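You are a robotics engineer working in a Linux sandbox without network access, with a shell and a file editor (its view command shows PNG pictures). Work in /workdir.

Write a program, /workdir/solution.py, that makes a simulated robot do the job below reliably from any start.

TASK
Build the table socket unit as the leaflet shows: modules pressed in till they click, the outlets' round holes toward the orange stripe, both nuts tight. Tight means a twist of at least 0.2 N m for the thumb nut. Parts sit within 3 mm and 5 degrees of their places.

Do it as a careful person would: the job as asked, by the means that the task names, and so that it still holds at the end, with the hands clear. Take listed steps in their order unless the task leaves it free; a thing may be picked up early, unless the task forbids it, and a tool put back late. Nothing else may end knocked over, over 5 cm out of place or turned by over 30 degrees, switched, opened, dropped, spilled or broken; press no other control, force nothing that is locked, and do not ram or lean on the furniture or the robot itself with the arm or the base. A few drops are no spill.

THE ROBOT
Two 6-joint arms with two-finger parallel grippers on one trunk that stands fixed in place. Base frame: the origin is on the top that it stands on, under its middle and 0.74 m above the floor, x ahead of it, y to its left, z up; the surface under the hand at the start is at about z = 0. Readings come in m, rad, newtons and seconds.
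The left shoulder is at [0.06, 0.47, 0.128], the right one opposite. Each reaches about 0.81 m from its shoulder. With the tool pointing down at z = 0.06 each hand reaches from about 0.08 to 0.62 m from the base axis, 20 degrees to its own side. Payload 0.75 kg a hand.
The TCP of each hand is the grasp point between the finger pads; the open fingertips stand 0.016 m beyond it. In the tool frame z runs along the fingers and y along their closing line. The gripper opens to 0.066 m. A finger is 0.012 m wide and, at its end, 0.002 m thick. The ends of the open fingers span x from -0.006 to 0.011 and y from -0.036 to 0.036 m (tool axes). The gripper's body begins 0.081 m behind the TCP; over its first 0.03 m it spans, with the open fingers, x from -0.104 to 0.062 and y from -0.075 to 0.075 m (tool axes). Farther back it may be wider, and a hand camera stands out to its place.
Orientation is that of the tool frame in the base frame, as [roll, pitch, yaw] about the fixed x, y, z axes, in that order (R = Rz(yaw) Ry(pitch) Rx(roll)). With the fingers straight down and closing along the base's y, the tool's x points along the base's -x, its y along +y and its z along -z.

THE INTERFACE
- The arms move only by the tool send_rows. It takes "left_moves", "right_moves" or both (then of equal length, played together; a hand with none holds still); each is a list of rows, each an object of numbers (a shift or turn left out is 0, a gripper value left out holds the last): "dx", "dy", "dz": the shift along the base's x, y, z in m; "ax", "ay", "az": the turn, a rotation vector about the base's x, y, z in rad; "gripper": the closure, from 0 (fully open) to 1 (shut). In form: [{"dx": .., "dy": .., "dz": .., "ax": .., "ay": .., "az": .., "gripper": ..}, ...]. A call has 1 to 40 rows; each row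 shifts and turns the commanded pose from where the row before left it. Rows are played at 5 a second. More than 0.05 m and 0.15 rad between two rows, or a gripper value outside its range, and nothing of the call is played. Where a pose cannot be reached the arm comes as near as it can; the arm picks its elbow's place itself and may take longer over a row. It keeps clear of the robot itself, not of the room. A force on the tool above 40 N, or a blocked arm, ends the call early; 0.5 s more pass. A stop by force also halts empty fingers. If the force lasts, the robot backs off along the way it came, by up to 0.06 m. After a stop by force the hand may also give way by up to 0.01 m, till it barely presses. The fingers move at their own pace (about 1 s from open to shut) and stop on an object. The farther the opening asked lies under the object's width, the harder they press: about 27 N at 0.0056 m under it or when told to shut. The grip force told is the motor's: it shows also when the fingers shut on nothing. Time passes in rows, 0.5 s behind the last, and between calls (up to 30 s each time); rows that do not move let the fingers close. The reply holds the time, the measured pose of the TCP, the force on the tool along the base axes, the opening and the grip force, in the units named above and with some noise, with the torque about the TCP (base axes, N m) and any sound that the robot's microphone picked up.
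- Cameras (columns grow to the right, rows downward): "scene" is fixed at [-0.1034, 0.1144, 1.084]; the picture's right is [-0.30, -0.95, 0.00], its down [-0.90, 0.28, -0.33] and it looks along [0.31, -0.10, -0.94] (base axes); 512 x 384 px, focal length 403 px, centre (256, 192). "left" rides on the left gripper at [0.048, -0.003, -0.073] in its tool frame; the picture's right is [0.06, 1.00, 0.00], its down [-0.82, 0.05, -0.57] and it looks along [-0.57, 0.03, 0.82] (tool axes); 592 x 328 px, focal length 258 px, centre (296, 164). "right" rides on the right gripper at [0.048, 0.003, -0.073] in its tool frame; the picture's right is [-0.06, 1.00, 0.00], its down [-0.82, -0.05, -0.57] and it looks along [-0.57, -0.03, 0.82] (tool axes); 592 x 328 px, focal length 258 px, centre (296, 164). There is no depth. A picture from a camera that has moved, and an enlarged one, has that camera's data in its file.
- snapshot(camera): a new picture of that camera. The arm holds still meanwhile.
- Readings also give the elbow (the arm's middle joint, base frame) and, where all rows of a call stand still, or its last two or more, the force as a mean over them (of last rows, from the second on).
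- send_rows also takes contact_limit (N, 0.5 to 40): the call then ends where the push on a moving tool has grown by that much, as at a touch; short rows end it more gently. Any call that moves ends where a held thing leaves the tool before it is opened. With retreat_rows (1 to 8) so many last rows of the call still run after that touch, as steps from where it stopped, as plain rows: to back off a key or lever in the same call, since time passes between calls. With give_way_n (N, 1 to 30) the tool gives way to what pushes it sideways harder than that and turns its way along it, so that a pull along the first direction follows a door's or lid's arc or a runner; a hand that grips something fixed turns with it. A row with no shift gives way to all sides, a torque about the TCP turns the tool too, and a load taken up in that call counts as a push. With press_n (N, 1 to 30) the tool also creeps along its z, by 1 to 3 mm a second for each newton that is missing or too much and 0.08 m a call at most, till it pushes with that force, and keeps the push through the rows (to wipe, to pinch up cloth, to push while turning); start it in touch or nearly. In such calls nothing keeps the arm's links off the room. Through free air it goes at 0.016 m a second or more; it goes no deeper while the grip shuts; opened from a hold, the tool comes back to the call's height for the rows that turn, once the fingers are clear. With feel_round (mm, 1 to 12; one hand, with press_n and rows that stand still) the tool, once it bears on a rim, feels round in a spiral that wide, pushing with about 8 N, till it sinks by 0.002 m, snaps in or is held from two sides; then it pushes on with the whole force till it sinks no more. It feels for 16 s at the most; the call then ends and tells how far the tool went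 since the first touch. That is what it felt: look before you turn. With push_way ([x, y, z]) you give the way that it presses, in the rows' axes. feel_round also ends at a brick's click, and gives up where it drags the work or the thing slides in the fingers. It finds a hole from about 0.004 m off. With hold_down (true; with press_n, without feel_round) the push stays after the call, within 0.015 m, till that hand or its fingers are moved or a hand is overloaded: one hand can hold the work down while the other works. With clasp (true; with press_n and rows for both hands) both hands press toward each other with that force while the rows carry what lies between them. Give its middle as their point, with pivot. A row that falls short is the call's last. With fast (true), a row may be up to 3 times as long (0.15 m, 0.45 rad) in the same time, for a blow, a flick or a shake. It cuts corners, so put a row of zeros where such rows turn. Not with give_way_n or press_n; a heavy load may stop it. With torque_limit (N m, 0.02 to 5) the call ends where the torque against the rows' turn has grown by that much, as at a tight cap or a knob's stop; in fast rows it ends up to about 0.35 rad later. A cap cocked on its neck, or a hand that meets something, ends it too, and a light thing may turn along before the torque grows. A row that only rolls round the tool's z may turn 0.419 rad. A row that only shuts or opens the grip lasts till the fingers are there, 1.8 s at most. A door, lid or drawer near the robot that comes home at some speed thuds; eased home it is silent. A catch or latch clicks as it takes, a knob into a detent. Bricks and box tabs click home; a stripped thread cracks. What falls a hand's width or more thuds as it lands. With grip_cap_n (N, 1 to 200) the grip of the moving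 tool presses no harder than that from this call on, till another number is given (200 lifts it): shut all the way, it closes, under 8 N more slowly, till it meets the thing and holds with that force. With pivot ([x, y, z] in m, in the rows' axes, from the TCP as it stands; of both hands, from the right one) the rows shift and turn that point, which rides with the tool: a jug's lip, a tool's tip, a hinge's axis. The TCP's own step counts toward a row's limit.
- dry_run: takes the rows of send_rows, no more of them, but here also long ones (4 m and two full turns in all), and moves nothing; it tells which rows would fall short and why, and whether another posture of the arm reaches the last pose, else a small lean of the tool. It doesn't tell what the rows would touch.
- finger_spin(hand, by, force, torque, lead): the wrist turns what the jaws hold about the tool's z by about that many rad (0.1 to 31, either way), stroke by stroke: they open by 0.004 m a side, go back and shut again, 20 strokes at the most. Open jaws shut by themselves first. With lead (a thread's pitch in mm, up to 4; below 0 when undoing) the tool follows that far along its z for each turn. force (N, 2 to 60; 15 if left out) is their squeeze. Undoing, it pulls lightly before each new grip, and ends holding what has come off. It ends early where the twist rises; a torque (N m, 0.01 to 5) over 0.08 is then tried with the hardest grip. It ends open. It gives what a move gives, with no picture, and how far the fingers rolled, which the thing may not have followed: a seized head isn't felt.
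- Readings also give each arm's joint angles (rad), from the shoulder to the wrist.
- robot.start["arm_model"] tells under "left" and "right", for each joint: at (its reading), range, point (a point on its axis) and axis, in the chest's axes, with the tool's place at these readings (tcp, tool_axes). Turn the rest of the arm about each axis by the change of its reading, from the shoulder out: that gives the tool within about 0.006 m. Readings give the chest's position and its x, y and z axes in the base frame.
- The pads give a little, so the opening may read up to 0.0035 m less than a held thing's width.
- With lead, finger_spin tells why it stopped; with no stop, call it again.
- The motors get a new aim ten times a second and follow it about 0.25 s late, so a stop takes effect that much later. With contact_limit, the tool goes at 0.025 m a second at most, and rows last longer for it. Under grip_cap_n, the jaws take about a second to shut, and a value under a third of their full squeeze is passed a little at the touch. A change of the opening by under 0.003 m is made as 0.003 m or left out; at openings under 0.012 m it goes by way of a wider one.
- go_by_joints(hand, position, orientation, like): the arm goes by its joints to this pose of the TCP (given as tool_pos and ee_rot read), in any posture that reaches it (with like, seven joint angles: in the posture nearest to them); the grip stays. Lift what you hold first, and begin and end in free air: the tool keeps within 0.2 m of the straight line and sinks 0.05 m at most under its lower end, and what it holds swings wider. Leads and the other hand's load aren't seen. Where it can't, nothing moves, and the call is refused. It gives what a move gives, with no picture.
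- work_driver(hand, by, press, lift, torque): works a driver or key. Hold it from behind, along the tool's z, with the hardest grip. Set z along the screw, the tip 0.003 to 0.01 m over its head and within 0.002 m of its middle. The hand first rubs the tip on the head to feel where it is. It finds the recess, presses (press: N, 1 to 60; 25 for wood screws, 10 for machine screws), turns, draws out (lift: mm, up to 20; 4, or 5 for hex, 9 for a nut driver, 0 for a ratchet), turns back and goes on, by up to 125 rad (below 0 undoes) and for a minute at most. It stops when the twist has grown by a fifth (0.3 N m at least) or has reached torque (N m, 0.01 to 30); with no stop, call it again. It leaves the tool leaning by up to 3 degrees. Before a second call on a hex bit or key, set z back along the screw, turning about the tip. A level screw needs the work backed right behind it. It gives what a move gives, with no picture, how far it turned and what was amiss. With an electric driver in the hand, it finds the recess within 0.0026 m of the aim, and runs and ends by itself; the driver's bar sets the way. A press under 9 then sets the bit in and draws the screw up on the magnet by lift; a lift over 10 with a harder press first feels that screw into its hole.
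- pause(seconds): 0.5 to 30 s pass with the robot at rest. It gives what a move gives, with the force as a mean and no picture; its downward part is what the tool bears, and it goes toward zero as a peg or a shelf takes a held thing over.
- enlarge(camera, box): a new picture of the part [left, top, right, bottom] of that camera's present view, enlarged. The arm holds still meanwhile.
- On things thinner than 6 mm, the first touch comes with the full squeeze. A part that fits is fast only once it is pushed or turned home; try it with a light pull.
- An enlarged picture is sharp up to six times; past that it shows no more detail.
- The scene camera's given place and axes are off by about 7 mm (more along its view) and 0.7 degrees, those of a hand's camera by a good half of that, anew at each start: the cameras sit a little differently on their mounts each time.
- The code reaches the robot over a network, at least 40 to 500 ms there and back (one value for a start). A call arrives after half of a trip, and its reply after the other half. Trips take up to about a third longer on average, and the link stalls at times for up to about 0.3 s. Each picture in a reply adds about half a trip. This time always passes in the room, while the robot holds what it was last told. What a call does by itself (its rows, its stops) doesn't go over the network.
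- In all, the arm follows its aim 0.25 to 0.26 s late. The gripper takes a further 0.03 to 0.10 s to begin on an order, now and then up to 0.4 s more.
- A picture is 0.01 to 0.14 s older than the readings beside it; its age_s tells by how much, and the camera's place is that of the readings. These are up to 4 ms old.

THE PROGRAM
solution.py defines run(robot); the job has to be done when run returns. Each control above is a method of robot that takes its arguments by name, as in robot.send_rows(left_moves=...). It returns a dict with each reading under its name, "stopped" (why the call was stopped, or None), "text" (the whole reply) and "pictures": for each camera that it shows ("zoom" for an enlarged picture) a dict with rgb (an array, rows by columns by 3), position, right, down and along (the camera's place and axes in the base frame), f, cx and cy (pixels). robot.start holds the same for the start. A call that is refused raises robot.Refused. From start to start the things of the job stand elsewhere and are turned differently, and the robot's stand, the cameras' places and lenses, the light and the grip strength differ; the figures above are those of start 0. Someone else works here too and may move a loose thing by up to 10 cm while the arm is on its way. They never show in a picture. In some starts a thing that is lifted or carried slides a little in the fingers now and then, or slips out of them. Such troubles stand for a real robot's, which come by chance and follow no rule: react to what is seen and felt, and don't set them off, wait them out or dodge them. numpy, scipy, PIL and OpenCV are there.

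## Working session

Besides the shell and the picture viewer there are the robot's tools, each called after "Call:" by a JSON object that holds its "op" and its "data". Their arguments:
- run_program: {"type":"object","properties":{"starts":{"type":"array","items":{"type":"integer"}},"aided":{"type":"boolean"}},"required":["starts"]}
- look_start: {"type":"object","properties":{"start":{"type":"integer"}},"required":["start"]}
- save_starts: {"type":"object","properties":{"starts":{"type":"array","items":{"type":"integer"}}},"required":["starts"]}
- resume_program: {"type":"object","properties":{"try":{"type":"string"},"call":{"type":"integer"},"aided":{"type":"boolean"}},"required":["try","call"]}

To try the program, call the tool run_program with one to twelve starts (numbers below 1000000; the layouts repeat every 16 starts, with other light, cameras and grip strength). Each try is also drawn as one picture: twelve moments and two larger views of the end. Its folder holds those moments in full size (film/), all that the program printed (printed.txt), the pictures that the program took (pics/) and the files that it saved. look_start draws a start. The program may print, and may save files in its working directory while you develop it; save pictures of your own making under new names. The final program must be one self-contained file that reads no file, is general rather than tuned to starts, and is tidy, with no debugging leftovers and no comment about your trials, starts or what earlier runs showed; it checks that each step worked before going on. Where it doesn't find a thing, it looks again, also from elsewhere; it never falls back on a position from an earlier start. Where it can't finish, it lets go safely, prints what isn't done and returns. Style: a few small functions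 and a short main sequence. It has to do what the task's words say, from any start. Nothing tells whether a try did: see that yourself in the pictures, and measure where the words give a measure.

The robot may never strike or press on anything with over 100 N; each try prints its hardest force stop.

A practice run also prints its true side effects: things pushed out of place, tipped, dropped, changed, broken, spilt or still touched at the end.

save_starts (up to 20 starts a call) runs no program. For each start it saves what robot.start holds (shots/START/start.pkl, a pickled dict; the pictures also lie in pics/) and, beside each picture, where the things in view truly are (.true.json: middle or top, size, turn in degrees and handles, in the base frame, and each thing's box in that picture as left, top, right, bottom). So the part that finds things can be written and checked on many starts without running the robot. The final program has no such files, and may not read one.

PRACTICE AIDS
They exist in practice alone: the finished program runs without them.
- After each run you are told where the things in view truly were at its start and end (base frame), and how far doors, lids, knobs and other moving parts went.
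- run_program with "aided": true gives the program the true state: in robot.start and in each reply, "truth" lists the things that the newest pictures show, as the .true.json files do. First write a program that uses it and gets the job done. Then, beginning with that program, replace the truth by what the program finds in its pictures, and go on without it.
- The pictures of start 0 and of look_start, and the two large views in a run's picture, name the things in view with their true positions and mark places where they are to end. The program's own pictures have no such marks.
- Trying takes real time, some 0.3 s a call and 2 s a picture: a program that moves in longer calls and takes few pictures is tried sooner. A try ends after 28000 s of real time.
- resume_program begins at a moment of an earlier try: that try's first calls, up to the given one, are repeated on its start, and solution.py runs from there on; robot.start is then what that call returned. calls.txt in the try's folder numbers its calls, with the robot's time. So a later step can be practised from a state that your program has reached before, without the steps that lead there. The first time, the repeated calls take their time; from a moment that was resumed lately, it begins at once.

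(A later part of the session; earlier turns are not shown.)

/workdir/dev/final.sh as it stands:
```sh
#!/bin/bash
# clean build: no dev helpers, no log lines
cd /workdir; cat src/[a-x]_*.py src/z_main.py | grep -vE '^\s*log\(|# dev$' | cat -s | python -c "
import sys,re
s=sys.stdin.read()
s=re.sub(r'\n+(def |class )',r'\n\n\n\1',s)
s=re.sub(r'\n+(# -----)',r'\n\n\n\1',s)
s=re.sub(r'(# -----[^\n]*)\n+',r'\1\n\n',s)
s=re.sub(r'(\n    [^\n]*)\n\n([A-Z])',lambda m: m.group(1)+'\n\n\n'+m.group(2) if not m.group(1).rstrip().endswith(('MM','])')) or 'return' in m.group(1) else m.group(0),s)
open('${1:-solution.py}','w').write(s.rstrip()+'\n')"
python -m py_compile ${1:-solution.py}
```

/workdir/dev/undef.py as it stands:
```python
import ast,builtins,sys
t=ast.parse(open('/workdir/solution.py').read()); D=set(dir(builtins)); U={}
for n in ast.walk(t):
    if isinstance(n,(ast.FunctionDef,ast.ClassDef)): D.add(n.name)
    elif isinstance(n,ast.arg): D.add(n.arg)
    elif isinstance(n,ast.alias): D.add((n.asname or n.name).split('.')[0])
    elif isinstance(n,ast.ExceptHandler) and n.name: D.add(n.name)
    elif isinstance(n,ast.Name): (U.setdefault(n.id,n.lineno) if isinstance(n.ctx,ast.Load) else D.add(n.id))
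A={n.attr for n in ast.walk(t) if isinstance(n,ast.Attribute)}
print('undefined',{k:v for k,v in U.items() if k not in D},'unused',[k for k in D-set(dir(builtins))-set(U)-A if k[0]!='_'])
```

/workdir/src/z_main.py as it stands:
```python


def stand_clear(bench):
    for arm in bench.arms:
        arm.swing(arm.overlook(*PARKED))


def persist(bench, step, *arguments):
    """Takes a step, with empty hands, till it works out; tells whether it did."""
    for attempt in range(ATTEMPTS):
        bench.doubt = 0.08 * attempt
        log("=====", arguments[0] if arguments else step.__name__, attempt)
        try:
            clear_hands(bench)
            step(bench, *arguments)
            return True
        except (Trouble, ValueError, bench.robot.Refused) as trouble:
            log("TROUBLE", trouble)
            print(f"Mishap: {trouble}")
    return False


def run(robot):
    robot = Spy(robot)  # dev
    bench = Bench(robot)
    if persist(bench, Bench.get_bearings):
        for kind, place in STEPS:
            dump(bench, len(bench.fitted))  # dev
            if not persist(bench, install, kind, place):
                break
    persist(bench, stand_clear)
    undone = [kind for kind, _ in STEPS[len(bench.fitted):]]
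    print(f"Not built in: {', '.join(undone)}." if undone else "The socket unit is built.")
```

Call:
{"op": "run_program", "data": {"starts": [404,409,412,413,414,415,416,417,418,419,420,204], "aided": true}}

```text
start 404: the program ran to its end; ended at 1563 s after 534 calls; force stops 0; side effects: none; picture: runs/048_start404/film.png
truly, at the start (base frame, m): socket housing middle [0.22, 0.022, 0.038], turned -77.0 degrees; face plate middle [0.423, 0.022, 0.03], turned -90.0 degrees; fuse module middle [0.181, -0.257, 0.025], turned 31.0 degrees; outlet module middle [0.237, 0.406, 0.024], turned -81.0 degrees; outlet module middle [0.45, -0.162, 0.027], turned -20.0 degrees; outlet module middle [0.333, 0.385, 0.027], turned 0.0 degrees; charger module middle [0.194, -0.331, 0.027], turned -130.0 degrees; video module middle [0.196, 0.329, 0.027], turned 22.0 degrees; network module middle [0.408, 0.22, 0.027], turned -171.0 degrees; audio module middle [0.271, -0.365, 0.023], turned -96.0 degrees; thumb nut middle [0.445, 0.333, 0.018], turned 89.0 degrees; thumb nut middle [0.428, -0.329, 0.018], turned 150.0 degrees; socket kit board middle [0.34, 0.022, 0.009], turned -90.0 degrees; socket unit leaflet middle [0.607, -0.032, 0.133], turned -91.0 degrees
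truly, at the end (base frame, m): socket housing middle [0.22, 0.023, 0.038], turned -77.0 degrees; face plate middle [0.22, 0.023, 0.062], turned 103.0 degrees; fuse module middle [0.177, 0.094, 0.041], turned -77.0 degrees; outlet module middle [0.211, -0.059, 0.041], turned -77.0 degrees; outlet module middle [0.189, 0.043, 0.041], turned -78.0 degrees; outlet module middle [0.2, -0.008, 0.041], turned -78.0 degrees; charger module middle [0.228, 0.105, 0.041], turned 103.0 degrees; video module middle [0.239, 0.054, 0.041], turned -77.0 degrees; network module middle [0.251, 0.004, 0.041], turned 103.0 degrees; audio module middle [0.262, -0.047, 0.041], turned 13.0 degrees; thumb nut middle [0.193, 0.142, 0.066], turned 151.0 degrees; thumb nut middle [0.246, -0.096, 0.066], turned -1.0 degrees
Mishap: the fuse does not sit in its place
The socket unit is built.

start 409: the program ran to its end; ended at 1414 s after 520 calls; force stops 0; side effects: none; picture: runs/048_start409/film.png
truly, at the start (base frame, m): socket housing middle [0.262, -0.078, 0.038], turned -90.0 degrees; face plate middle [0.423, -0.078, 0.03], turned -90.0 degrees; fuse module middle [0.181, -0.373, 0.025], turned 128.0 degrees; outlet module middle [0.233, 0.181, 0.027], turned 131.0 degrees; outlet module middle [0.325, -0.288, 0.027], turned -98.0 degrees; outlet module middle [0.268, 0.269, 0.027], turned -133.0 degrees; charger module middle [0.317, -0.408, 0.027], turned -50.0 degrees; video module middle [0.173, 0.275, 0.023], turned 1.0 degrees; network module middle [0.354, 0.125, 0.027], turned -25.0 degrees; audio module middle [0.391, -0.443, 0.027], turned 20.0 degrees; thumb nut middle [0.294, 0.1, 0.018], turned 3.0 degrees; thumb nut middle [0.5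, -0.332, 0.014], turned -170.0 degrees
truly, at the end (base frame, m): socket housing middle [0.259, -0.079, 0.038], turned -90.0 degrees; face plate middle [0.258, -0.078, 0.062], turned -90.0 degrees; fuse module middle [0.233, -0.001, 0.041], turned -90.0 degrees; outlet module middle [0.233, -0.053, 0.041], turned -90.0 degrees; outlet module middle [0.232, -0.105, 0.041], turned -90.0 degrees; outlet module middle [0.232, -0.157, 0.041], turned -90.0 degrees; charger module middle [0.285, -0.001, 0.041], turned -90.0 degrees; video module middle [0.285, -0.053, 0.041], turned -91.0 degrees; network module middle [0.284, -0.105, 0.041], turned 89.0 degrees; audio module middle [0.284, -0.157, 0.041], turned 90.0 degrees; thumb nut middle [0.259, 0.043, 0.066], turned -7.0 degrees; thumb nut middle [0.258, -0.201, 0.066], turned 13.0 degrees; socket kit board middle [0.34, -0.079, 0.009], turned -90.0 degrees
Mishap: the video is no longer where it was
Mishap: the nut is no longer where it was
The socket unit is built.

start 412: the program ran to its end; ended at 1576 s after 583 calls; force stops 0; side effects: none; picture: runs/048_start412/film.png
truly, at the start (base frame, m): socket housing middle [0.259, -0.074, 0.038], turned -89.0 degrees; face plate middle [0.42, -0.07, 0.03], turned -89.0 degrees; fuse module middle [0.474, -0.383, 0.027], turned 87.0 degrees; outlet module middle [0.457, 0.239, 0.027], turned 76.0 degrees; outlet module middle [0.358, -0.26, 0.027], turned -125.0 degrees; outlet module middle [0.181, 0.306, 0.025], turned -63.0 degrees; charger module middle [0.242, -0.285, 0.027], turned 6.0 degrees; video module middle [0.21, 0.118, 0.027], turned -5.0 degrees; network module middle [0.317, 0.137, 0.027], turned -103.0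 degrees; audio module middle [0.393, -0.431, 0.027], turned 125.0 degrees; thumb nut middle [0.406, 0.16, 0.018], turned -89.0 degrees; thumb nut middle [0.388, -0.366, 0.018], turned 128.0 degrees; socket kit board middle [0.337, -0.072, 0.009], turned -89.0 degrees; socket unit leaflet middle [0.617, -0.054, 0.133], turned -89.0 degrees
truly, at the end (base frame, m): socket housing middle [0.256, -0.074, 0.038], turned -88.0 degrees; face plate middle [0.257, -0.073, 0.062], turned 92.0 degrees; fuse module middle [0.228, 0.003, 0.041], turned -178.0 degrees; outlet module middle [0.231, -0.101, 0.041], turned -88.0 degrees; outlet module middle [0.229, -0.049, 0.041], turned -88.0 degrees; outlet module middle [0.233, -0.153, 0.041], turned -88.0 degrees; charger module middle [0.28, 0.005, 0.041], turned 92.0 degrees; video module middle [0.281, -0.047, 0.041], turned -88.0 degrees; network module middle [0.283, -0.099, 0.041], turned 92.0 degrees; audio module middle [0.285, -0.151, 0.041], turned 2.0 degrees; thumb nut middle [0.252, 0.048, 0.066], turned -148.0 degrees; thumb nut middle [0.26, -0.196, 0.066], turned 158.0 degrees
Mishap: the outlet is no longer where it was
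Mishap: stopped in row 5 (left hand): the held thing left the tool; the commanded pose is now the measured one
Mishap: stopped in row 4 (right hand): the held thing left the tool; the commanded pose is now the measured one
Mishap: stopped in row 4 (right hand): the held thing left the tool; the commanded pose is now the measured one
The socket unit is built.

start 413: the program ran to its end; ended at 1676 s after 570 calls; force stops 1, the hardest at 42 N; side effects: none; picture: runs/048_start413/film.png
truly, at the start (base frame, m): socket housing middle [0.19, 0.097, 0.036], turned -77.0 degrees; face plate middle [0.423, 0.022, 0.03], turned -90.0 degrees; fuse module middle [0.239, -0.329, 0.027], turned 163.0 degrees; outlet module middle [0.418, 0.34, 0.027], turned 3.0 degrees; outlet module middle [0.335, -0.18, 0.027], turned -132.0 degrees; outlet module middle [0.32, 0.404, 0.024], turned 119.0 degrees; charger module middle [0.178, -0.203, 0.025], turned -134.0 degrees; video module middle [0.217, 0.289, 0.027], turned -2.0 degrees; network module middle [0.325, 0.232, 0.027], turned -104.0 degrees; audio module middle [0.481, -0.251, 0.027], turned -117.0 degrees; thumb nut middle [0.248, 0.384, 0.018], turned 75.0 degrees; thumb nut middle [0.414, -0.26, 0.018], turned 68.0 degrees; socket kit board middle [0.34, 0.022, 0.009], turned -90.0 degrees; socket unit leaflet middle [0.617, 0.031, 0.133], turned -90.0 degrees
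truly, at the end (base frame, m): socket housing middle [0.183, 0.093, 0.035], turned -80.0 degrees; face plate middle [0.18, 0.093, 0.06], turned 100.0 degrees; fuse module middle [0.144, 0.165, 0.035], turned 100.0 degrees; outlet module middle [0.17, 0.011, 0.037], turned -80.0 degrees; outlet module middle [0.161, 0.063, 0.037], turned -81.0 degrees; outlet module middle [0.153, 0.114, 0.036], turned -80.0 degrees; charger module middle [0.195, 0.174, 0.041], turned 99.0 degrees; video module middle [0.204, 0.123, 0.041], turned -81.0 degrees; network module middle [0.212, 0.071, 0.042], turned 99.0 degrees; audio module middle [0.221, 0.02, 0.043], turned -170.0 degrees; thumb nut middle [0.16, 0.213, 0.062], turned 104.0 degrees; thumb nut middle [0.2, -0.028, 0.065], turned -109.0 degrees
Mishap: stopped in row 5 (right hand): the held thing left the tool; the commanded pose is now the measured one
Mishap: stopped in row 4 (left hand): the force on the tool passed its limit at 42 N (the readings are from after the stop); the commanded pose is now the measured one
The socket unit is built.

start 414: the program ran to its end; ended at 1481 s after 478 calls; force stops 0; side effects: none; picture: runs/048_start414/film.png
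truly, at the start (base frame, m): socket housing middle [0.229, 0.037, 0.038], turned 105.0 degrees; face plate middle [0.42, 0.021, 0.03], turned -90.0 degrees; fuse module middle [0.209, -0.321, 0.027], turned 111.0 degrees; outlet module middle [0.237, 0.232, 0.027], turned -6.0 degrees; outlet module middle [0.321, -0.188, 0.027], turned -98.0 degrees; outlet module middle [0.438, 0.276, 0.027], turned -45.0 degrees; charger module middle [0.287, -0.274, 0.027], turned 106.0 degrees; video module middle [0.441, 0.362, 0.027], turned 113.0 degrees; network module middle [0.344, 0.231, 0.027], turned 174.0 degrees; audio module middle [0.477, -0.284, 0.027], turned -54.0 degrees; thumb nut middle [0.385, -0.342, 0.018], turned 106.0 degrees; socket kit board middle [0.337, 0.022, 0.009], turned -90.0 degrees; socket unit leaflet middle [0.615, 0.022, 0.133], turned -90.0 degrees
truly, at the end (base frame, m): socket housing middle [0.228, 0.037, 0.038], turned 105.0 degrees; face plate middle [0.229, 0.037, 0.062], turned 105.0 degrees; fuse module middle [0.274, -0.031, 0.041], turned -165.0 degrees; outlet module middle [0.26, 0.019, 0.041], turned 105.0 degrees; outlet module middle [0.247, 0.069, 0.041], turned 105.0 degrees; outlet module middle [0.233, 0.119, 0.041], turned 105.0 degrees; charger module middle [0.224, -0.045, 0.041], turned -75.0 degrees; video module middle [0.21, 0.005, 0.041], turned -75.0 degrees; network module middle [0.196, 0.056, 0.041], turned 105.0 degrees; audio module middle [0.183, 0.106, 0.041], turned -75.0 degrees; thumb nut middle [0.196, 0.155, 0.066], turned 93.0 degrees; thumb nut middle [0.26, -0.081, 0.066], turned 32.0 degrees
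Mishap: the outlet is no longer where it was
The socket unit is built.

start 415: the program ran to its end; ended at 1585 s after 490 calls; force stops 0; side effects: none; picture: runs/048_start415/film.png
truly, at the start (base frame, m): socket housing middle [0.197, 0.04, 0.036], turned -130.0 degrees; face plate middle [0.417, 0.032, 0.03], turned -90.0 degrees; fuse module middle [0.199, -0.313, 0.027], turned 160.0 degrees; outlet module middle [0.369, 0.329, 0.027], turned 1.0 degrees; outlet module middle [0.421, -0.176, 0.027], turned 79.0 degrees; outlet module middle [0.202, 0.338, 0.027], turned -91.0 degrees; charger module middle [0.198, -0.185, 0.027], turned 26.0 degrees; video module middle [0.318, 0.41, 0.025], turned -174.0 degrees; network module middle [0.407, 0.218, 0.027], turned 180.0 degrees; audio module middle [0.394, -0.329, 0.027], turned -177.0 degrees; thumb nut middle [0.446, 0.338, 0.018], turned 24.0 degrees; thumb nut middle [0.447, -0.268, 0.018], turned -72.0 degrees; socket kit board middle [0.334, 0.031, 0.009], turned -90.0 degrees; socket unit leaflet middle [0.606, -0.019, 0.133], turned -91.0 degrees
truly, at the end (base frame, m): socket housing middle [0.193, 0.037, 0.036], turned -129.0 degrees; face plate middle [0.191, 0.037, 0.06], turned 51.0 degrees; fuse module middle [0.221, 0.114, 0.041], turned -39.0 degrees; outlet module middle [0.123, -0.007, 0.036], turned -129.0 degrees; outlet module middle [0.156, 0.034, 0.038], turned -129.0 degrees; outlet module middle [0.188, 0.074, 0.039], turned -129.0 degrees; charger module middle [0.261, 0.082, 0.043], turned -129.0 degrees; video module middle [0.229, 0.041, 0.041], turned 51.0 degrees; network module middle [0.196, 0.001, 0.04], turned 51.0 degrees; audio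 module middle [0.164, -0.04, 0.038], turned -129.0 degrees; thumb nut middle [0.268, 0.132, 0.068], turned 38.0 degrees; thumb nut middle [0.115, -0.058, 0.06], turned 69.0 degrees
The socket unit is built.

start 416: the program ran to its end; ended at 1452 s after 462 calls; force stops 0; side effects: none; picture: runs/048_start416/film.png
truly, at the start (base frame, m): socket housing middle [0.212, -0.028, 0.038], turned -90.0 degrees; face plate middle [0.373, -0.028, 0.03], turned -90.0 degrees; fuse module middle [0.35, -0.365, 0.027], turned 158.0 degrees; outlet module middle [0.197, 0.269, 0.027], turned -39.0 degrees; outlet module middle [0.275, -0.238, 0.027], turned -98.0 degrees; outlet module middle [0.217, 0.353, 0.024], turned -162.0 degrees; charger module middle [0.132, -0.287, 0.025], turned 176.0 degrees; video module middle [0.318, 0.31, 0.027], turned 109.0 degrees; network module middle [0.323, 0.183, 0.027], turned -136.0 degrees; audio module middle [0.244, -0.384, 0.027], turned 99.0 degrees; thumb nut middle [0.131, 0.259, 0.014], turned 167.0 degrees; thumb nut middle [0.439, -0.274, 0.018], turned -166.0 degrees; socket kit board middle [0.29, -0.028, 0.009], turned -90.0 degrees
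truly, at the end (base frame, m): socket housing middle [0.211, -0.032, 0.038], turned -90.0 degrees; face plate middle [0.211, -0.032, 0.062], turned -91.0 degrees; fuse module middle [0.186, 0.047, 0.041], turned -91.0 degrees; outlet module middle [0.185, -0.057, 0.041], turned -90.0 degrees; outlet module middle [0.185, -0.005, 0.041], turned -91.0 degrees; outlet module middle [0.185, -0.109, 0.041], turned -90.0 degrees; charger module middle [0.238, 0.046, 0.041], turned -91.0 degrees; video module middle [0.237, -0.006, 0.041], turned -91.0 degrees; network module middle [0.237, -0.058, 0.041], turned 90.0 degrees; audio module middle [0.237, -0.11, 0.041], turned 179.0 degrees; thumb nut middle [0.212, 0.09, 0.066], turned -135.0 degrees; thumb nut middle [0.21, -0.153, 0.066], turned -16.0 degrees
The socket unit is built.

start 417: the program ran to its end; ended at 1456 s after 476 calls; force stops 0; side effects: none; picture: runs/048_start417/film.png
truly, at the start (base frame, m): socket housing middle [0.262, 0.022, 0.038], turned -90.0 degrees; face plate middle [0.423, 0.022, 0.03], turned -90.0 degrees; fuse module middle [0.22, -0.251, 0.027], turned -9.0 degrees; outlet module middle [0.252, 0.215, 0.027], turned 115.0 degrees; outlet module middle [0.325, -0.188, 0.027], turned -98.0 degrees; outlet module middle [0.432, 0.32, 0.027], turned 67.0 degrees; charger module middle [0.449, -0.305, 0.027], turned 69.0 degrees; network module middle [0.325, 0.232, 0.027], turned -104.0 degrees; audio module middle [0.332, -0.298, 0.027], turned 113.0 degrees; thumb nut middle [0.345, 0.367, 0.018], turned 105.0 degrees; thumb nut middle [0.468, -0.201, 0.018], turned 53.0 degrees; socket kit board middle [0.34, 0.022, 0.009], turned -90.0 degrees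; socket unit leaflet middle [0.616, 0.045, 0.133], turned -89.0 degrees
truly, at the end (base frame, m): socket housing middle [0.258, 0.018, 0.038], turned -91.0 degrees; face plate middle [0.258, 0.018, 0.062], turned 89.0 degrees; fuse module middle [0.234, 0.097, 0.041], turned 89.0 degrees; outlet module middle [0.233, 0.045, 0.041], turned -91.0 degrees; outlet module middle [0.231, -0.007, 0.041], turned -91.0 degrees; outlet module middle [0.23, -0.059, 0.041], turned -91.0 degrees; charger module middle [0.286, 0.096, 0.041], turned 89.0 degrees; video module middle [0.285, 0.044, 0.041], turned 89.0 degrees; network module middle [0.283, -0.008, 0.041], turned 89.0 degrees; audio module middle [0.282, -0.06, 0.041], turned 179.0 degrees; thumb nut middle [0.261, 0.14, 0.066], turned 166.0 degrees; thumb nut middle [0.255, -0.104, 0.066], turned -135.0 degrees
The socket unit is built.

start 418: the program ran to its end; ended at 1408 s after 468 calls; force stops 0; side effects: none; picture: runs/048_start418/film.png
truly, at the start (base frame, m): socket housing middle [0.26, 0.02, 0.038], turned -89.0 degrees; face plate middle [0.421, 0.024, 0.03], turned -89.0 degrees; fuse module middle [0.202, -0.345, 0.027], turned 174.0 degrees; outlet module middle [0.233, 0.23, 0.027], turned -5.0 degrees; outlet module middle [0.365, -0.161, 0.027], turned 153.0 degrees; outlet module middle [0.469, 0.297, 0.027], turned 126.0 degrees; charger module middle [0.177, -0.193, 0.023], turned 97.0 degrees; video module middle [0.206, 0.345, 0.027], turned -124.0 degrees; network module middle [0.351, 0.236, 0.027], turned 110.0 degrees; audio module middle [0.342, -0.344, 0.027], turned 102.0 degrees; thumb nut middle [0.4, 0.38, 0.018], turned 42.0 degrees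; thumb nut middle [0.457, -0.275, 0.018], turned -3.0 degrees; socket kit board middle [0.338, 0.022, 0.009], turned -89.0 degrees; socket unit leaflet middle [0.623, 0.0, 0.133], turned -90.0 degrees
truly, at the end (base frame, m): socket housing middle [0.26, 0.019, 0.038], turned -89.0 degrees; face plate middle [0.26, 0.02, 0.062], turned 91.0 degrees; fuse module middle [0.232, 0.097, 0.041], turned 1.0 degrees; outlet module middle [0.233, 0.045, 0.041], turned -89.0 degrees; outlet module middle [0.234, -0.007, 0.041], turned -89.0 degrees; outlet module middle [0.235, -0.059, 0.041], turned -89.0 degrees; charger module middle [0.284, 0.098, 0.041], turned -89.0 degrees; video module middle [0.285, 0.046, 0.041], turned 91.0 degrees; network module middle [0.286, -0.006, 0.041], turned -89.0 degrees; audio module middle [0.287, -0.058, 0.041], turned -179.0 degrees; thumb nut middle [0.257, 0.141, 0.066], turned 78.0 degrees; thumb nut middle [0.262, -0.103, 0.066], turned 48.0 degrees
Mishap: the nut is no longer where it was
The socket unit is built.

start 419: the program ran to its end; ended at 1485 s after 495 calls; force stops 0; side effects: none; picture: runs/048_start419/film.png
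truly, at the start (base frame, m): socket housing middle [0.191, 0.014, 0.036], turned -83.0 degrees; face plate middle [0.423, 0.022, 0.03], turned -90.0 degrees; fuse module middle [0.309, -0.338, 0.027], turned -14.0 degrees; outlet module middle [0.438, 0.316, 0.027], turned 74.0 degrees; outlet module middle [0.41, -0.173, 0.027], turned 178.0 degrees; outlet module middle [0.32, 0.383, 0.027], turned 136.0 degrees; charger module middle [0.174, -0.24, 0.023], turned -94.0 degrees; video module middle [0.249, 0.302, 0.027], turned -90.0 degrees; network module middle [0.31, 0.224, 0.027], turned -77.0 degrees; audio module middle [0.319, -0.25, 0.027], turned 131.0 degrees; thumb nut middle [0.499, 0.286, 0.014], turned 26.0 degrees; thumb nut middle [0.442, -0.23, 0.018], turned 2.0 degrees; socket kit board middle [0.34, 0.022, 0.009], turned -90.0 degrees; socket unit leaflet middle [0.615, 0.029, 0.133], turned -89.0 degrees
truly, at the end (base frame, m): socket housing middle [0.18, 0.003, 0.035], turned -86.0 degrees; face plate middle [0.177, 0.003, 0.059], turned 94.0 degrees; fuse module middle [0.148, 0.079, 0.035], turned -86.0 degrees; outlet module middle [0.159, -0.076, 0.036], turned -86.0 degrees; outlet module middle [0.152, 0.027, 0.035], turned -86.0 degrees; outlet module middle [0.155, -0.024, 0.036], turned -86.0 degrees; charger module middle [0.2, 0.083, 0.04], turned 94.0 degrees; video module middle [0.203, 0.031, 0.041], turned 94.0 degrees; network module middle [0.207, -0.021, 0.041], turned 94.0 degrees; audio module middle [0.211, -0.072, 0.041], turned -176.0 degrees; thumb nut middle [0.168, 0.125, 0.062], turned -126.0 degrees; thumb nut middle [0.186, -0.118, 0.063], turned -98.0 degrees
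The socket unit is built.

start 420: the program ran to its end; ended at 1394 s after 500 calls; force stops 0; side effects: none; picture: runs/048_start420/film.png
truly, at the start (base frame, m): socket housing middle [0.22, 0.022, 0.038], turned -77.0 degrees; face plate middle [0.423, 0.022, 0.03], turned -90.0 degrees; fuse module middle [0.181, -0.257, 0.025], turned 31.0 degrees; outlet module middle [0.237, 0.406, 0.024], turned -81.0 degrees; outlet module middle [0.45, -0.162, 0.027], turned -20.0 degrees; outlet module middle [0.333, 0.385, 0.027], turned 0.0 degrees; charger module middle [0.194, -0.331, 0.027], turned -130.0 degrees; video module middle [0.196, 0.329, 0.027], turned 22.0 degrees; network module middle [0.408, 0.22, 0.027], turned -171.0 degrees; audio module middle [0.271, -0.365, 0.023], turned -96.0 degrees; thumb nut middle [0.445, 0.333, 0.018], turned 89.0 degrees; thumb nut middle [0.428, -0.329, 0.018], turned 150.0 degrees; socket kit board middle [0.34, 0.022, 0.009], turned -90.0 degrees; socket unit leaflet middle [0.607, -0.032, 0.133], turned -91.0 degrees
truly, at the end (base frame, m): socket housing middle [0.221, 0.019, 0.038], turned -78.0 degrees; face plate middle [0.22, 0.019, 0.062], turned 102.0 degrees; fuse module middle [0.179, 0.089, 0.041], turned -168.0 degrees; outlet module middle [0.212, -0.063, 0.041], turned -78.0 degrees; outlet module middle [0.19, 0.038, 0.041], turned -78.0 degrees; outlet module middle [0.201, -0.012, 0.041], turned -77.0 degrees; charger module middle [0.23, 0.1, 0.041], turned 102.0 degrees; video module middle [0.241, 0.05, 0.041], turned -78.0 degrees; network module middle [0.252, -0.001, 0.041], turned 103.0 degrees; audio module middle [0.263, -0.052, 0.041], turned 12.0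 degrees; thumb nut middle [0.195, 0.138, 0.066], turned 134.0 degrees; thumb nut middle [0.247, -0.1, 0.066], turned -3.0 degrees
Mishap: the audio is no longer where it was
The socket unit is built.

start 204: the program ran to its end; ended at 1666 s after 489 calls; force stops 0; side effects: none; picture: runs/048_start204/film.png
truly, at the start (base frame, m): socket housing middle [0.259, -0.074, 0.038], turned -89.0 degrees; face plate middle [0.42, -0.07, 0.03], turned -89.0 degrees; fuse module middle [0.474, -0.383, 0.027], turned 87.0 degrees; outlet module middle [0.457, 0.239, 0.027], turned 76.0 degrees; outlet module middle [0.358, -0.26, 0.027], turned -125.0 degrees; outlet module middle [0.181, 0.306, 0.025], turned -63.0 degrees; charger module middle [0.242, -0.285, 0.027], turned 6.0 degrees; video module middle [0.21, 0.118, 0.027], turned -5.0 degrees; network module middle [0.317, 0.137, 0.027], turned -103.0 degrees; audio module middle [0.393, -0.431, 0.027], turned 125.0 degrees; thumb nut middle [0.406, 0.16, 0.018], turned -89.0 degrees; thumb nut middle [0.388, -0.366, 0.018], turned 128.0 degrees; socket kit board middle [0.337, -0.072, 0.009], turned -89.0 degrees; socket unit leaflet middle [0.617, -0.054, 0.133], turned -89.0 degrees
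truly, at the end (base frame, m): socket housing middle [0.256, -0.079, 0.038], turned -91.0 degrees; face plate middle [0.256, -0.079, 0.062], turned 89.0 degrees; fuse module middle [0.231, -0.001, 0.041], turned 179.0 degrees; outlet module middle [0.23, -0.105, 0.041], turned -91.0 degrees; outlet module middle [0.23, -0.053, 0.041], turned -91.0 degrees; outlet module middle [0.229, -0.157, 0.041], turned -91.0 degrees; charger module middle [0.283, -0.002, 0.041], turned 89.0 degrees; video module middle [0.282, -0.054, 0.041], turned 89.0 degrees; network module middle [0.282, -0.106, 0.041], turned 89.0 degrees; audio module middle [0.281, -0.158, 0.041], turned 179.0 degrees; thumb nut middle [0.258, 0.043, 0.066], turned -48.0 degrees; thumb nut middle [0.254, -0.201, 0.066], turned -44.0 degrees
The socket unit is built.
```

```bash
cd /workdir; grep -n -B22 -A25 "TROUBLE.*force" runs/048_start413/log.txt | cut -c1-220
```

```text
324-[809]    at [-0.    0.56  8.65 -1.01 -0.35  0.15]
325-[816]    H [ 0.12 -0.02 -0.24 -0.22 -0.1   0.12] 0.78
326-[816]    seat [-0.02  0.43  8.56 -0.77 -0.26  0.08] 0.93
327-[824]   # 332 send_rows heard: snap
328-[829]    H [ 0.18  0.   -0.01 -0.11 -0.09 -0.02] 0.81
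329-[829]    seat [ 0.14 -0.03  0.35 -0.46  0.17  0.11] 0.91
330-[829] ===== plate 0
331-[842]    plate [425.74  24.39  21.35   0.04   0.    89.91] 0.9
332-[842] plan plate 0.02
333-[842] left [ -4.5    0.   -19.48   0.     8.     0.  ] 0.014 True [425.74  24.39  21.35   0.04   0.    89.91]
334-[853]    pregrasp [ 0.23  0.34 -0.88  0.28 -0.18  0.1 ] 0.84
335-[862]    held [ 0.52  0.01  1.98 -0.22  0.02  0.04] 0.65 0.0046
336-[868]    held [-0.35 -0.29 -2.42  0.39  0.18  0.29] 0.64 0.0046
337-[868]    H [-0.13 -0.27 -0.03 -1.7  -0.15  0.23] 0.77
338-[868]    at [-0.71 -0.54 54.24  0.42  4.96  0.49]
339-[872]    held [-0.12 -0.01  0.1  -0.08  0.01 -0.02] 0.65 0.0046
340-[872]    H [ 0.   -0.08  0.08 -0.23 -0.22 -0.1 ] 0.76
341-[872]    at [-1.31  0.74 35.   -0.05 -0.19 -0.08]
342-[875]    held [ 0.14  0.44 -0.43 -0.37 -0.18 -0.27] 0.63 0.0046
343-[875]    H [ 0.28 -0.04  0.2   1.3   0.22 -0.02] 0.74
344-[875]    at [-0.53  1.8  26.83 -1.59 -0.9  -0.19]
345-[883]   # 361 send_rows stops so far: 1, the hardest at 42 N | stopped in row 4 (left hand): the force on the tool passed its limit at 42 N (the readings are from after the stop); the commanded pose is now the measur
346:[883] TROUBLE stopped in row 4 (left hand): the force on the tool passed its limit at 42 N (the readings are from after the stop); the commanded pose is now the measured one
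347-[883] ===== plate 1
348-[884]   # 362 send_rows stops so far: 1, the hardest at 42 N
349-[884]    set down [ 425.99   28.68   41.59  122.9  -123.13    8.22] [425.74  24.39  21.35   0.04   0.    89.91]
350-[890]   # 363 send_rows stops so far: 1, the hardest at 42 N
351-[891]   # 364 send_rows stops so far: 1, the hardest at 42 N
352-[893]   # 365 send_rows stops so far: 1, the hardest at 42 N
353-[894]   # 366 send_rows stops so far: 1, the hardest at 42 N
354-[896]   # 367 send_rows stops so far: 1, the hardest at 42 N
355-[897]   # 368 send_rows stops so far: 1, the hardest at 42 N
356-[898]   # 369 send_rows stops so far: 1, the hardest at 42 N
357-[899]   # 370 send_rows stops so far: 1, the hardest at 42 N
358-[900]   # 371 send_rows stops so far: 1, the hardest at 42 N
359-[906]   # 372 send_rows stops so far: 1, the hardest at 42 N
360-[911]   # 373 send_rows stops so far: 1, the hardest at 42 N
361-[911]    H [-0.09  0.13 -0.45  0.6   0.16 -0.04] 0.92
362-[911]    seat [-3.96 -0.25 -7.99 -0.64 -1.11  0.31] 0.64
363-[918]   # 375 send_rows stops so far: 1, the hardest at 42 N
364-[918]    plate [424.87  22.98  21.5    0.24   0.09  89.65] 0.9
365-[918] plan plate 0.06
366-[918] left [ -4.5    0.   -19.48   0.     8.     0.  ] 0.014 True [424.87  22.98  21.5    0.24   0.09  89.65]
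367-[923]   # 377 send_rows stops so far: 1, the hardest at 42 N
368-[929]   # 378 send_rows stops so far: 1, the hardest at 42 N
369-[929]    pregrasp [ 0.16  0.49 -1.19  0.1  -0.05  0.05] 0.82
370-[932]   # 380 send_rows stops so far: 1, the hardest at 42 N
371-[933]   # 381 send_rows stops so far: 1, the hardest at 42 N
```

```bash
cd /workdir && grep -n -B22 -A32 "TROUBLE" runs/048_start404/log.txt | cut -c1-200
```

```text
238-[466]    seat [ 0.14  0.3   7.71  0.68  0.86 -0.3 ] 0.91
239-[474]   # 180 send_rows heard: snap
240-[478]    H [-0.04  0.01 -0.03 -0.    0.01  0.05] 0.9
241-[478]    seat [-0.17  0.04 -0.56  1.24  0.77 -0.03] 0.92
242-[478] ===== fuse 0
243-[484]    part fuse [ 173.68 -255.41   39.27   18.23   -3.7  -149.32] 0.86 True True 0.88
244-[484] plan fuse 0.04
245-[484] right [ 0.   -4.5  -2.48 -6.28  6.28 89.84] 0.014 True [ 173.68 -255.41   39.27   18.23   -3.7  -149.32]
246-[490]    pregrasp [ 0.11 -0.29  0.69 -0.    2.46  0.08] 0.86
247-[498]    held [-0.17 -0.68  1.49  1.72 -1.01 -0.03] 0.92 0.0437
248-[506]    held [ 0.09  0.33 -5.18  1.46  0.5  -0.04] 0.92 0.0437
249-[506]    H [ 0.37 -0.48 -0.58 -0.29 -0.16  0.07] 0.83
250-[506]    at [ 1.02  1.44 49.7  -0.54  1.38 -0.22]
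251-[509]    held [ 0.01  0.03  0.07  0.03  0.32 -0.09] 0.85 0.0437
252-[509]    H [-0.14 -0.23 -0.17 -0.03 -0.02  0.03] 0.82
253-[509]    at [ 1.1  -1.84 29.72 -0.36  0.56 -0.24]
254-[520]   # 204 send_rows the right tool went since the first touch: [-0.0017, -0.001, -0.0098] | stopped in row 2 (right hand): it sank and bears again, or is held from two sides; the commanded pos
255-[520]    held [-0.01 -0.08 -0.2  -0.47  0.05  0.18] 0.9 0.0437
256-[520]    H [-1.05 -1.8   0.45  2.71 -0.98 -0.08] 0.74
257-[520]    at [ 1.24 -1.7  13.63  2.24  1.88  0.08]
258-[534]    H [-0.63  3.14  0.63 -2.41  0.95 -0.01] 0.8
259-[534]    seat [ 1.49  0.5  15.03 -0.9   1.95 -0.32] 0.9
260:[534] TROUBLE the fuse does not sit in its place
261-[534] ===== fuse 1
262-[540]    H [ 0.21 -0.18  0.19  0.06  0.02  0.11] 0.85
263-[540]    seat [ 1.58  0.61 14.85 -0.35  2.21 -0.05] 0.92
264-[545]    stripe 151.75485 0 0.86 [215.57  24.21  45.29  -0.26   0.2  -76.86]
265-[556]    plate [418.6   24.66  20.94   0.31   0.22  90.3 ] 0.89
266-[558]    part fuse [ 174.41   95.69   66.35   -1.66    6.14 -167.28] 0.84 True True 0.82
267-[558]    part outlet [ 445.67 -159.16   42.27   -0.03    0.63  -19.87] 0.91 True True 0.77
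268-[558]    part outlet [165.65   4.26  32.3    5.7   94.28  26.04] 0.5 False False 0.3
269-[558]    part outlet [ 160.86 -366.92   45.22   -0.95   -0.89 -170.87] 0.21 False True 0.28
270-[558]    part outlet [ 333.6    45.72    3.72 -179.25    0.17    4.04] 0.48 True True 0.3
271-[558]    part outlet [385.66  -9.42  36.91 165.87  -3.28  53.03] 0.76 False True 0.3
272-[558]    part outlet [ 355.94 -201.38   44.78  -15.4    42.05  -53.37] 0.34 False True 0.32
273-[569]    part outlet [ 447.83 -159.62   40.65   -0.22   -0.19  -20.16] 0.89 True True 0.78
274-[569]    part outlet [339.34 125.65  46.28  -4.59   1.49 169.34] 0.36 False True 0.3
275-[569]    part outlet [340.42  96.59   2.11 179.87   1.28  -0.68] 0.32 True True 0.3
276-[569]    part outlet [351.58 -14.48   7.69 165.5   -2.75  33.76] 0.44 False False 0.3
277-[569]    part outlet [ 509.47 -137.62   44.    -12.38  -40.05   -4.57] 0.65 False True 0.46
278-[569]    part outlet [ 366.47 -149.56   43.68  -61.77   -8.94  147.28] 0.29 False True 0.37
279-[569]    part outlet [ 367.96 -215.58   14.74  -50.15  151.3   -11.18] 0.1 True True 0.3
280-[569]    part outlet [ 343.96 -295.45    7.98  117.79  119.68  -15.37] 0.38 True True 0.3
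281-[569]    part outlet [ 315.59 -201.24   54.77    2.17  -24.64  -27.95] 0.24 False True 0.31
282-[569]    part outlet [ 282.58 -135.09   -1.77 -109.38 -134.72   28.79] 0.42 True True 0.3
283-[569]    part nut [ 461.82 -127.68   23.52   -0.02    1.54 -139.02] 0.41 True True 0.25
284-[585]    part fuse [ 174.93   92.16   73.92   -2.52    1.44 -167.33] 0.83 True True 0.87
285-[585]    part outlet [ 447.71 -159.5    41.81   -0.01    0.12  -20.29] 0.87 True True 0.79
286-[585]    part outlet [ 209.12 -148.25   16.87 -119.81 -126.45  -14.62] 0.52 True True 0.3
287-[585]    part outlet [ 268.83 -170.32   17.67 -163.29   -4.81   21.38] 0.25 True True 0.3
288-[585]    part outlet [ 334.52 -241.43   14.45 -121.84 -131.58    0.19] 0.26 True True 0.3
289-[585]    part outlet [ 325.12 -166.82   13.29    3.12  179.91    0.89] 0.15 True True 0.3
290-[585]    part outlet [ 384.64 -269.88   15.06  121.07 -128.12   15.06] 0.27 True True 0.3
291-[585]    part outlet [ 293.29 -256.73   -0.83  118.8   118.13   19.16] 0.55 True True 0.3
292-[585]    part outlet [ 471.33 -263.84   14.56  155.4   -14.11   58.92] 0.35 True True 0.3
```

```bash
cd /workdir && bash dev/final.sh && awk 'length>120' solution.py; python dev/undef.py; grep -nE "log\(|Spy|dump|truth|open\(" solution.py; cp solution.py dev/final_v2.py
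```

```text
undefined {} unused ['run']
```

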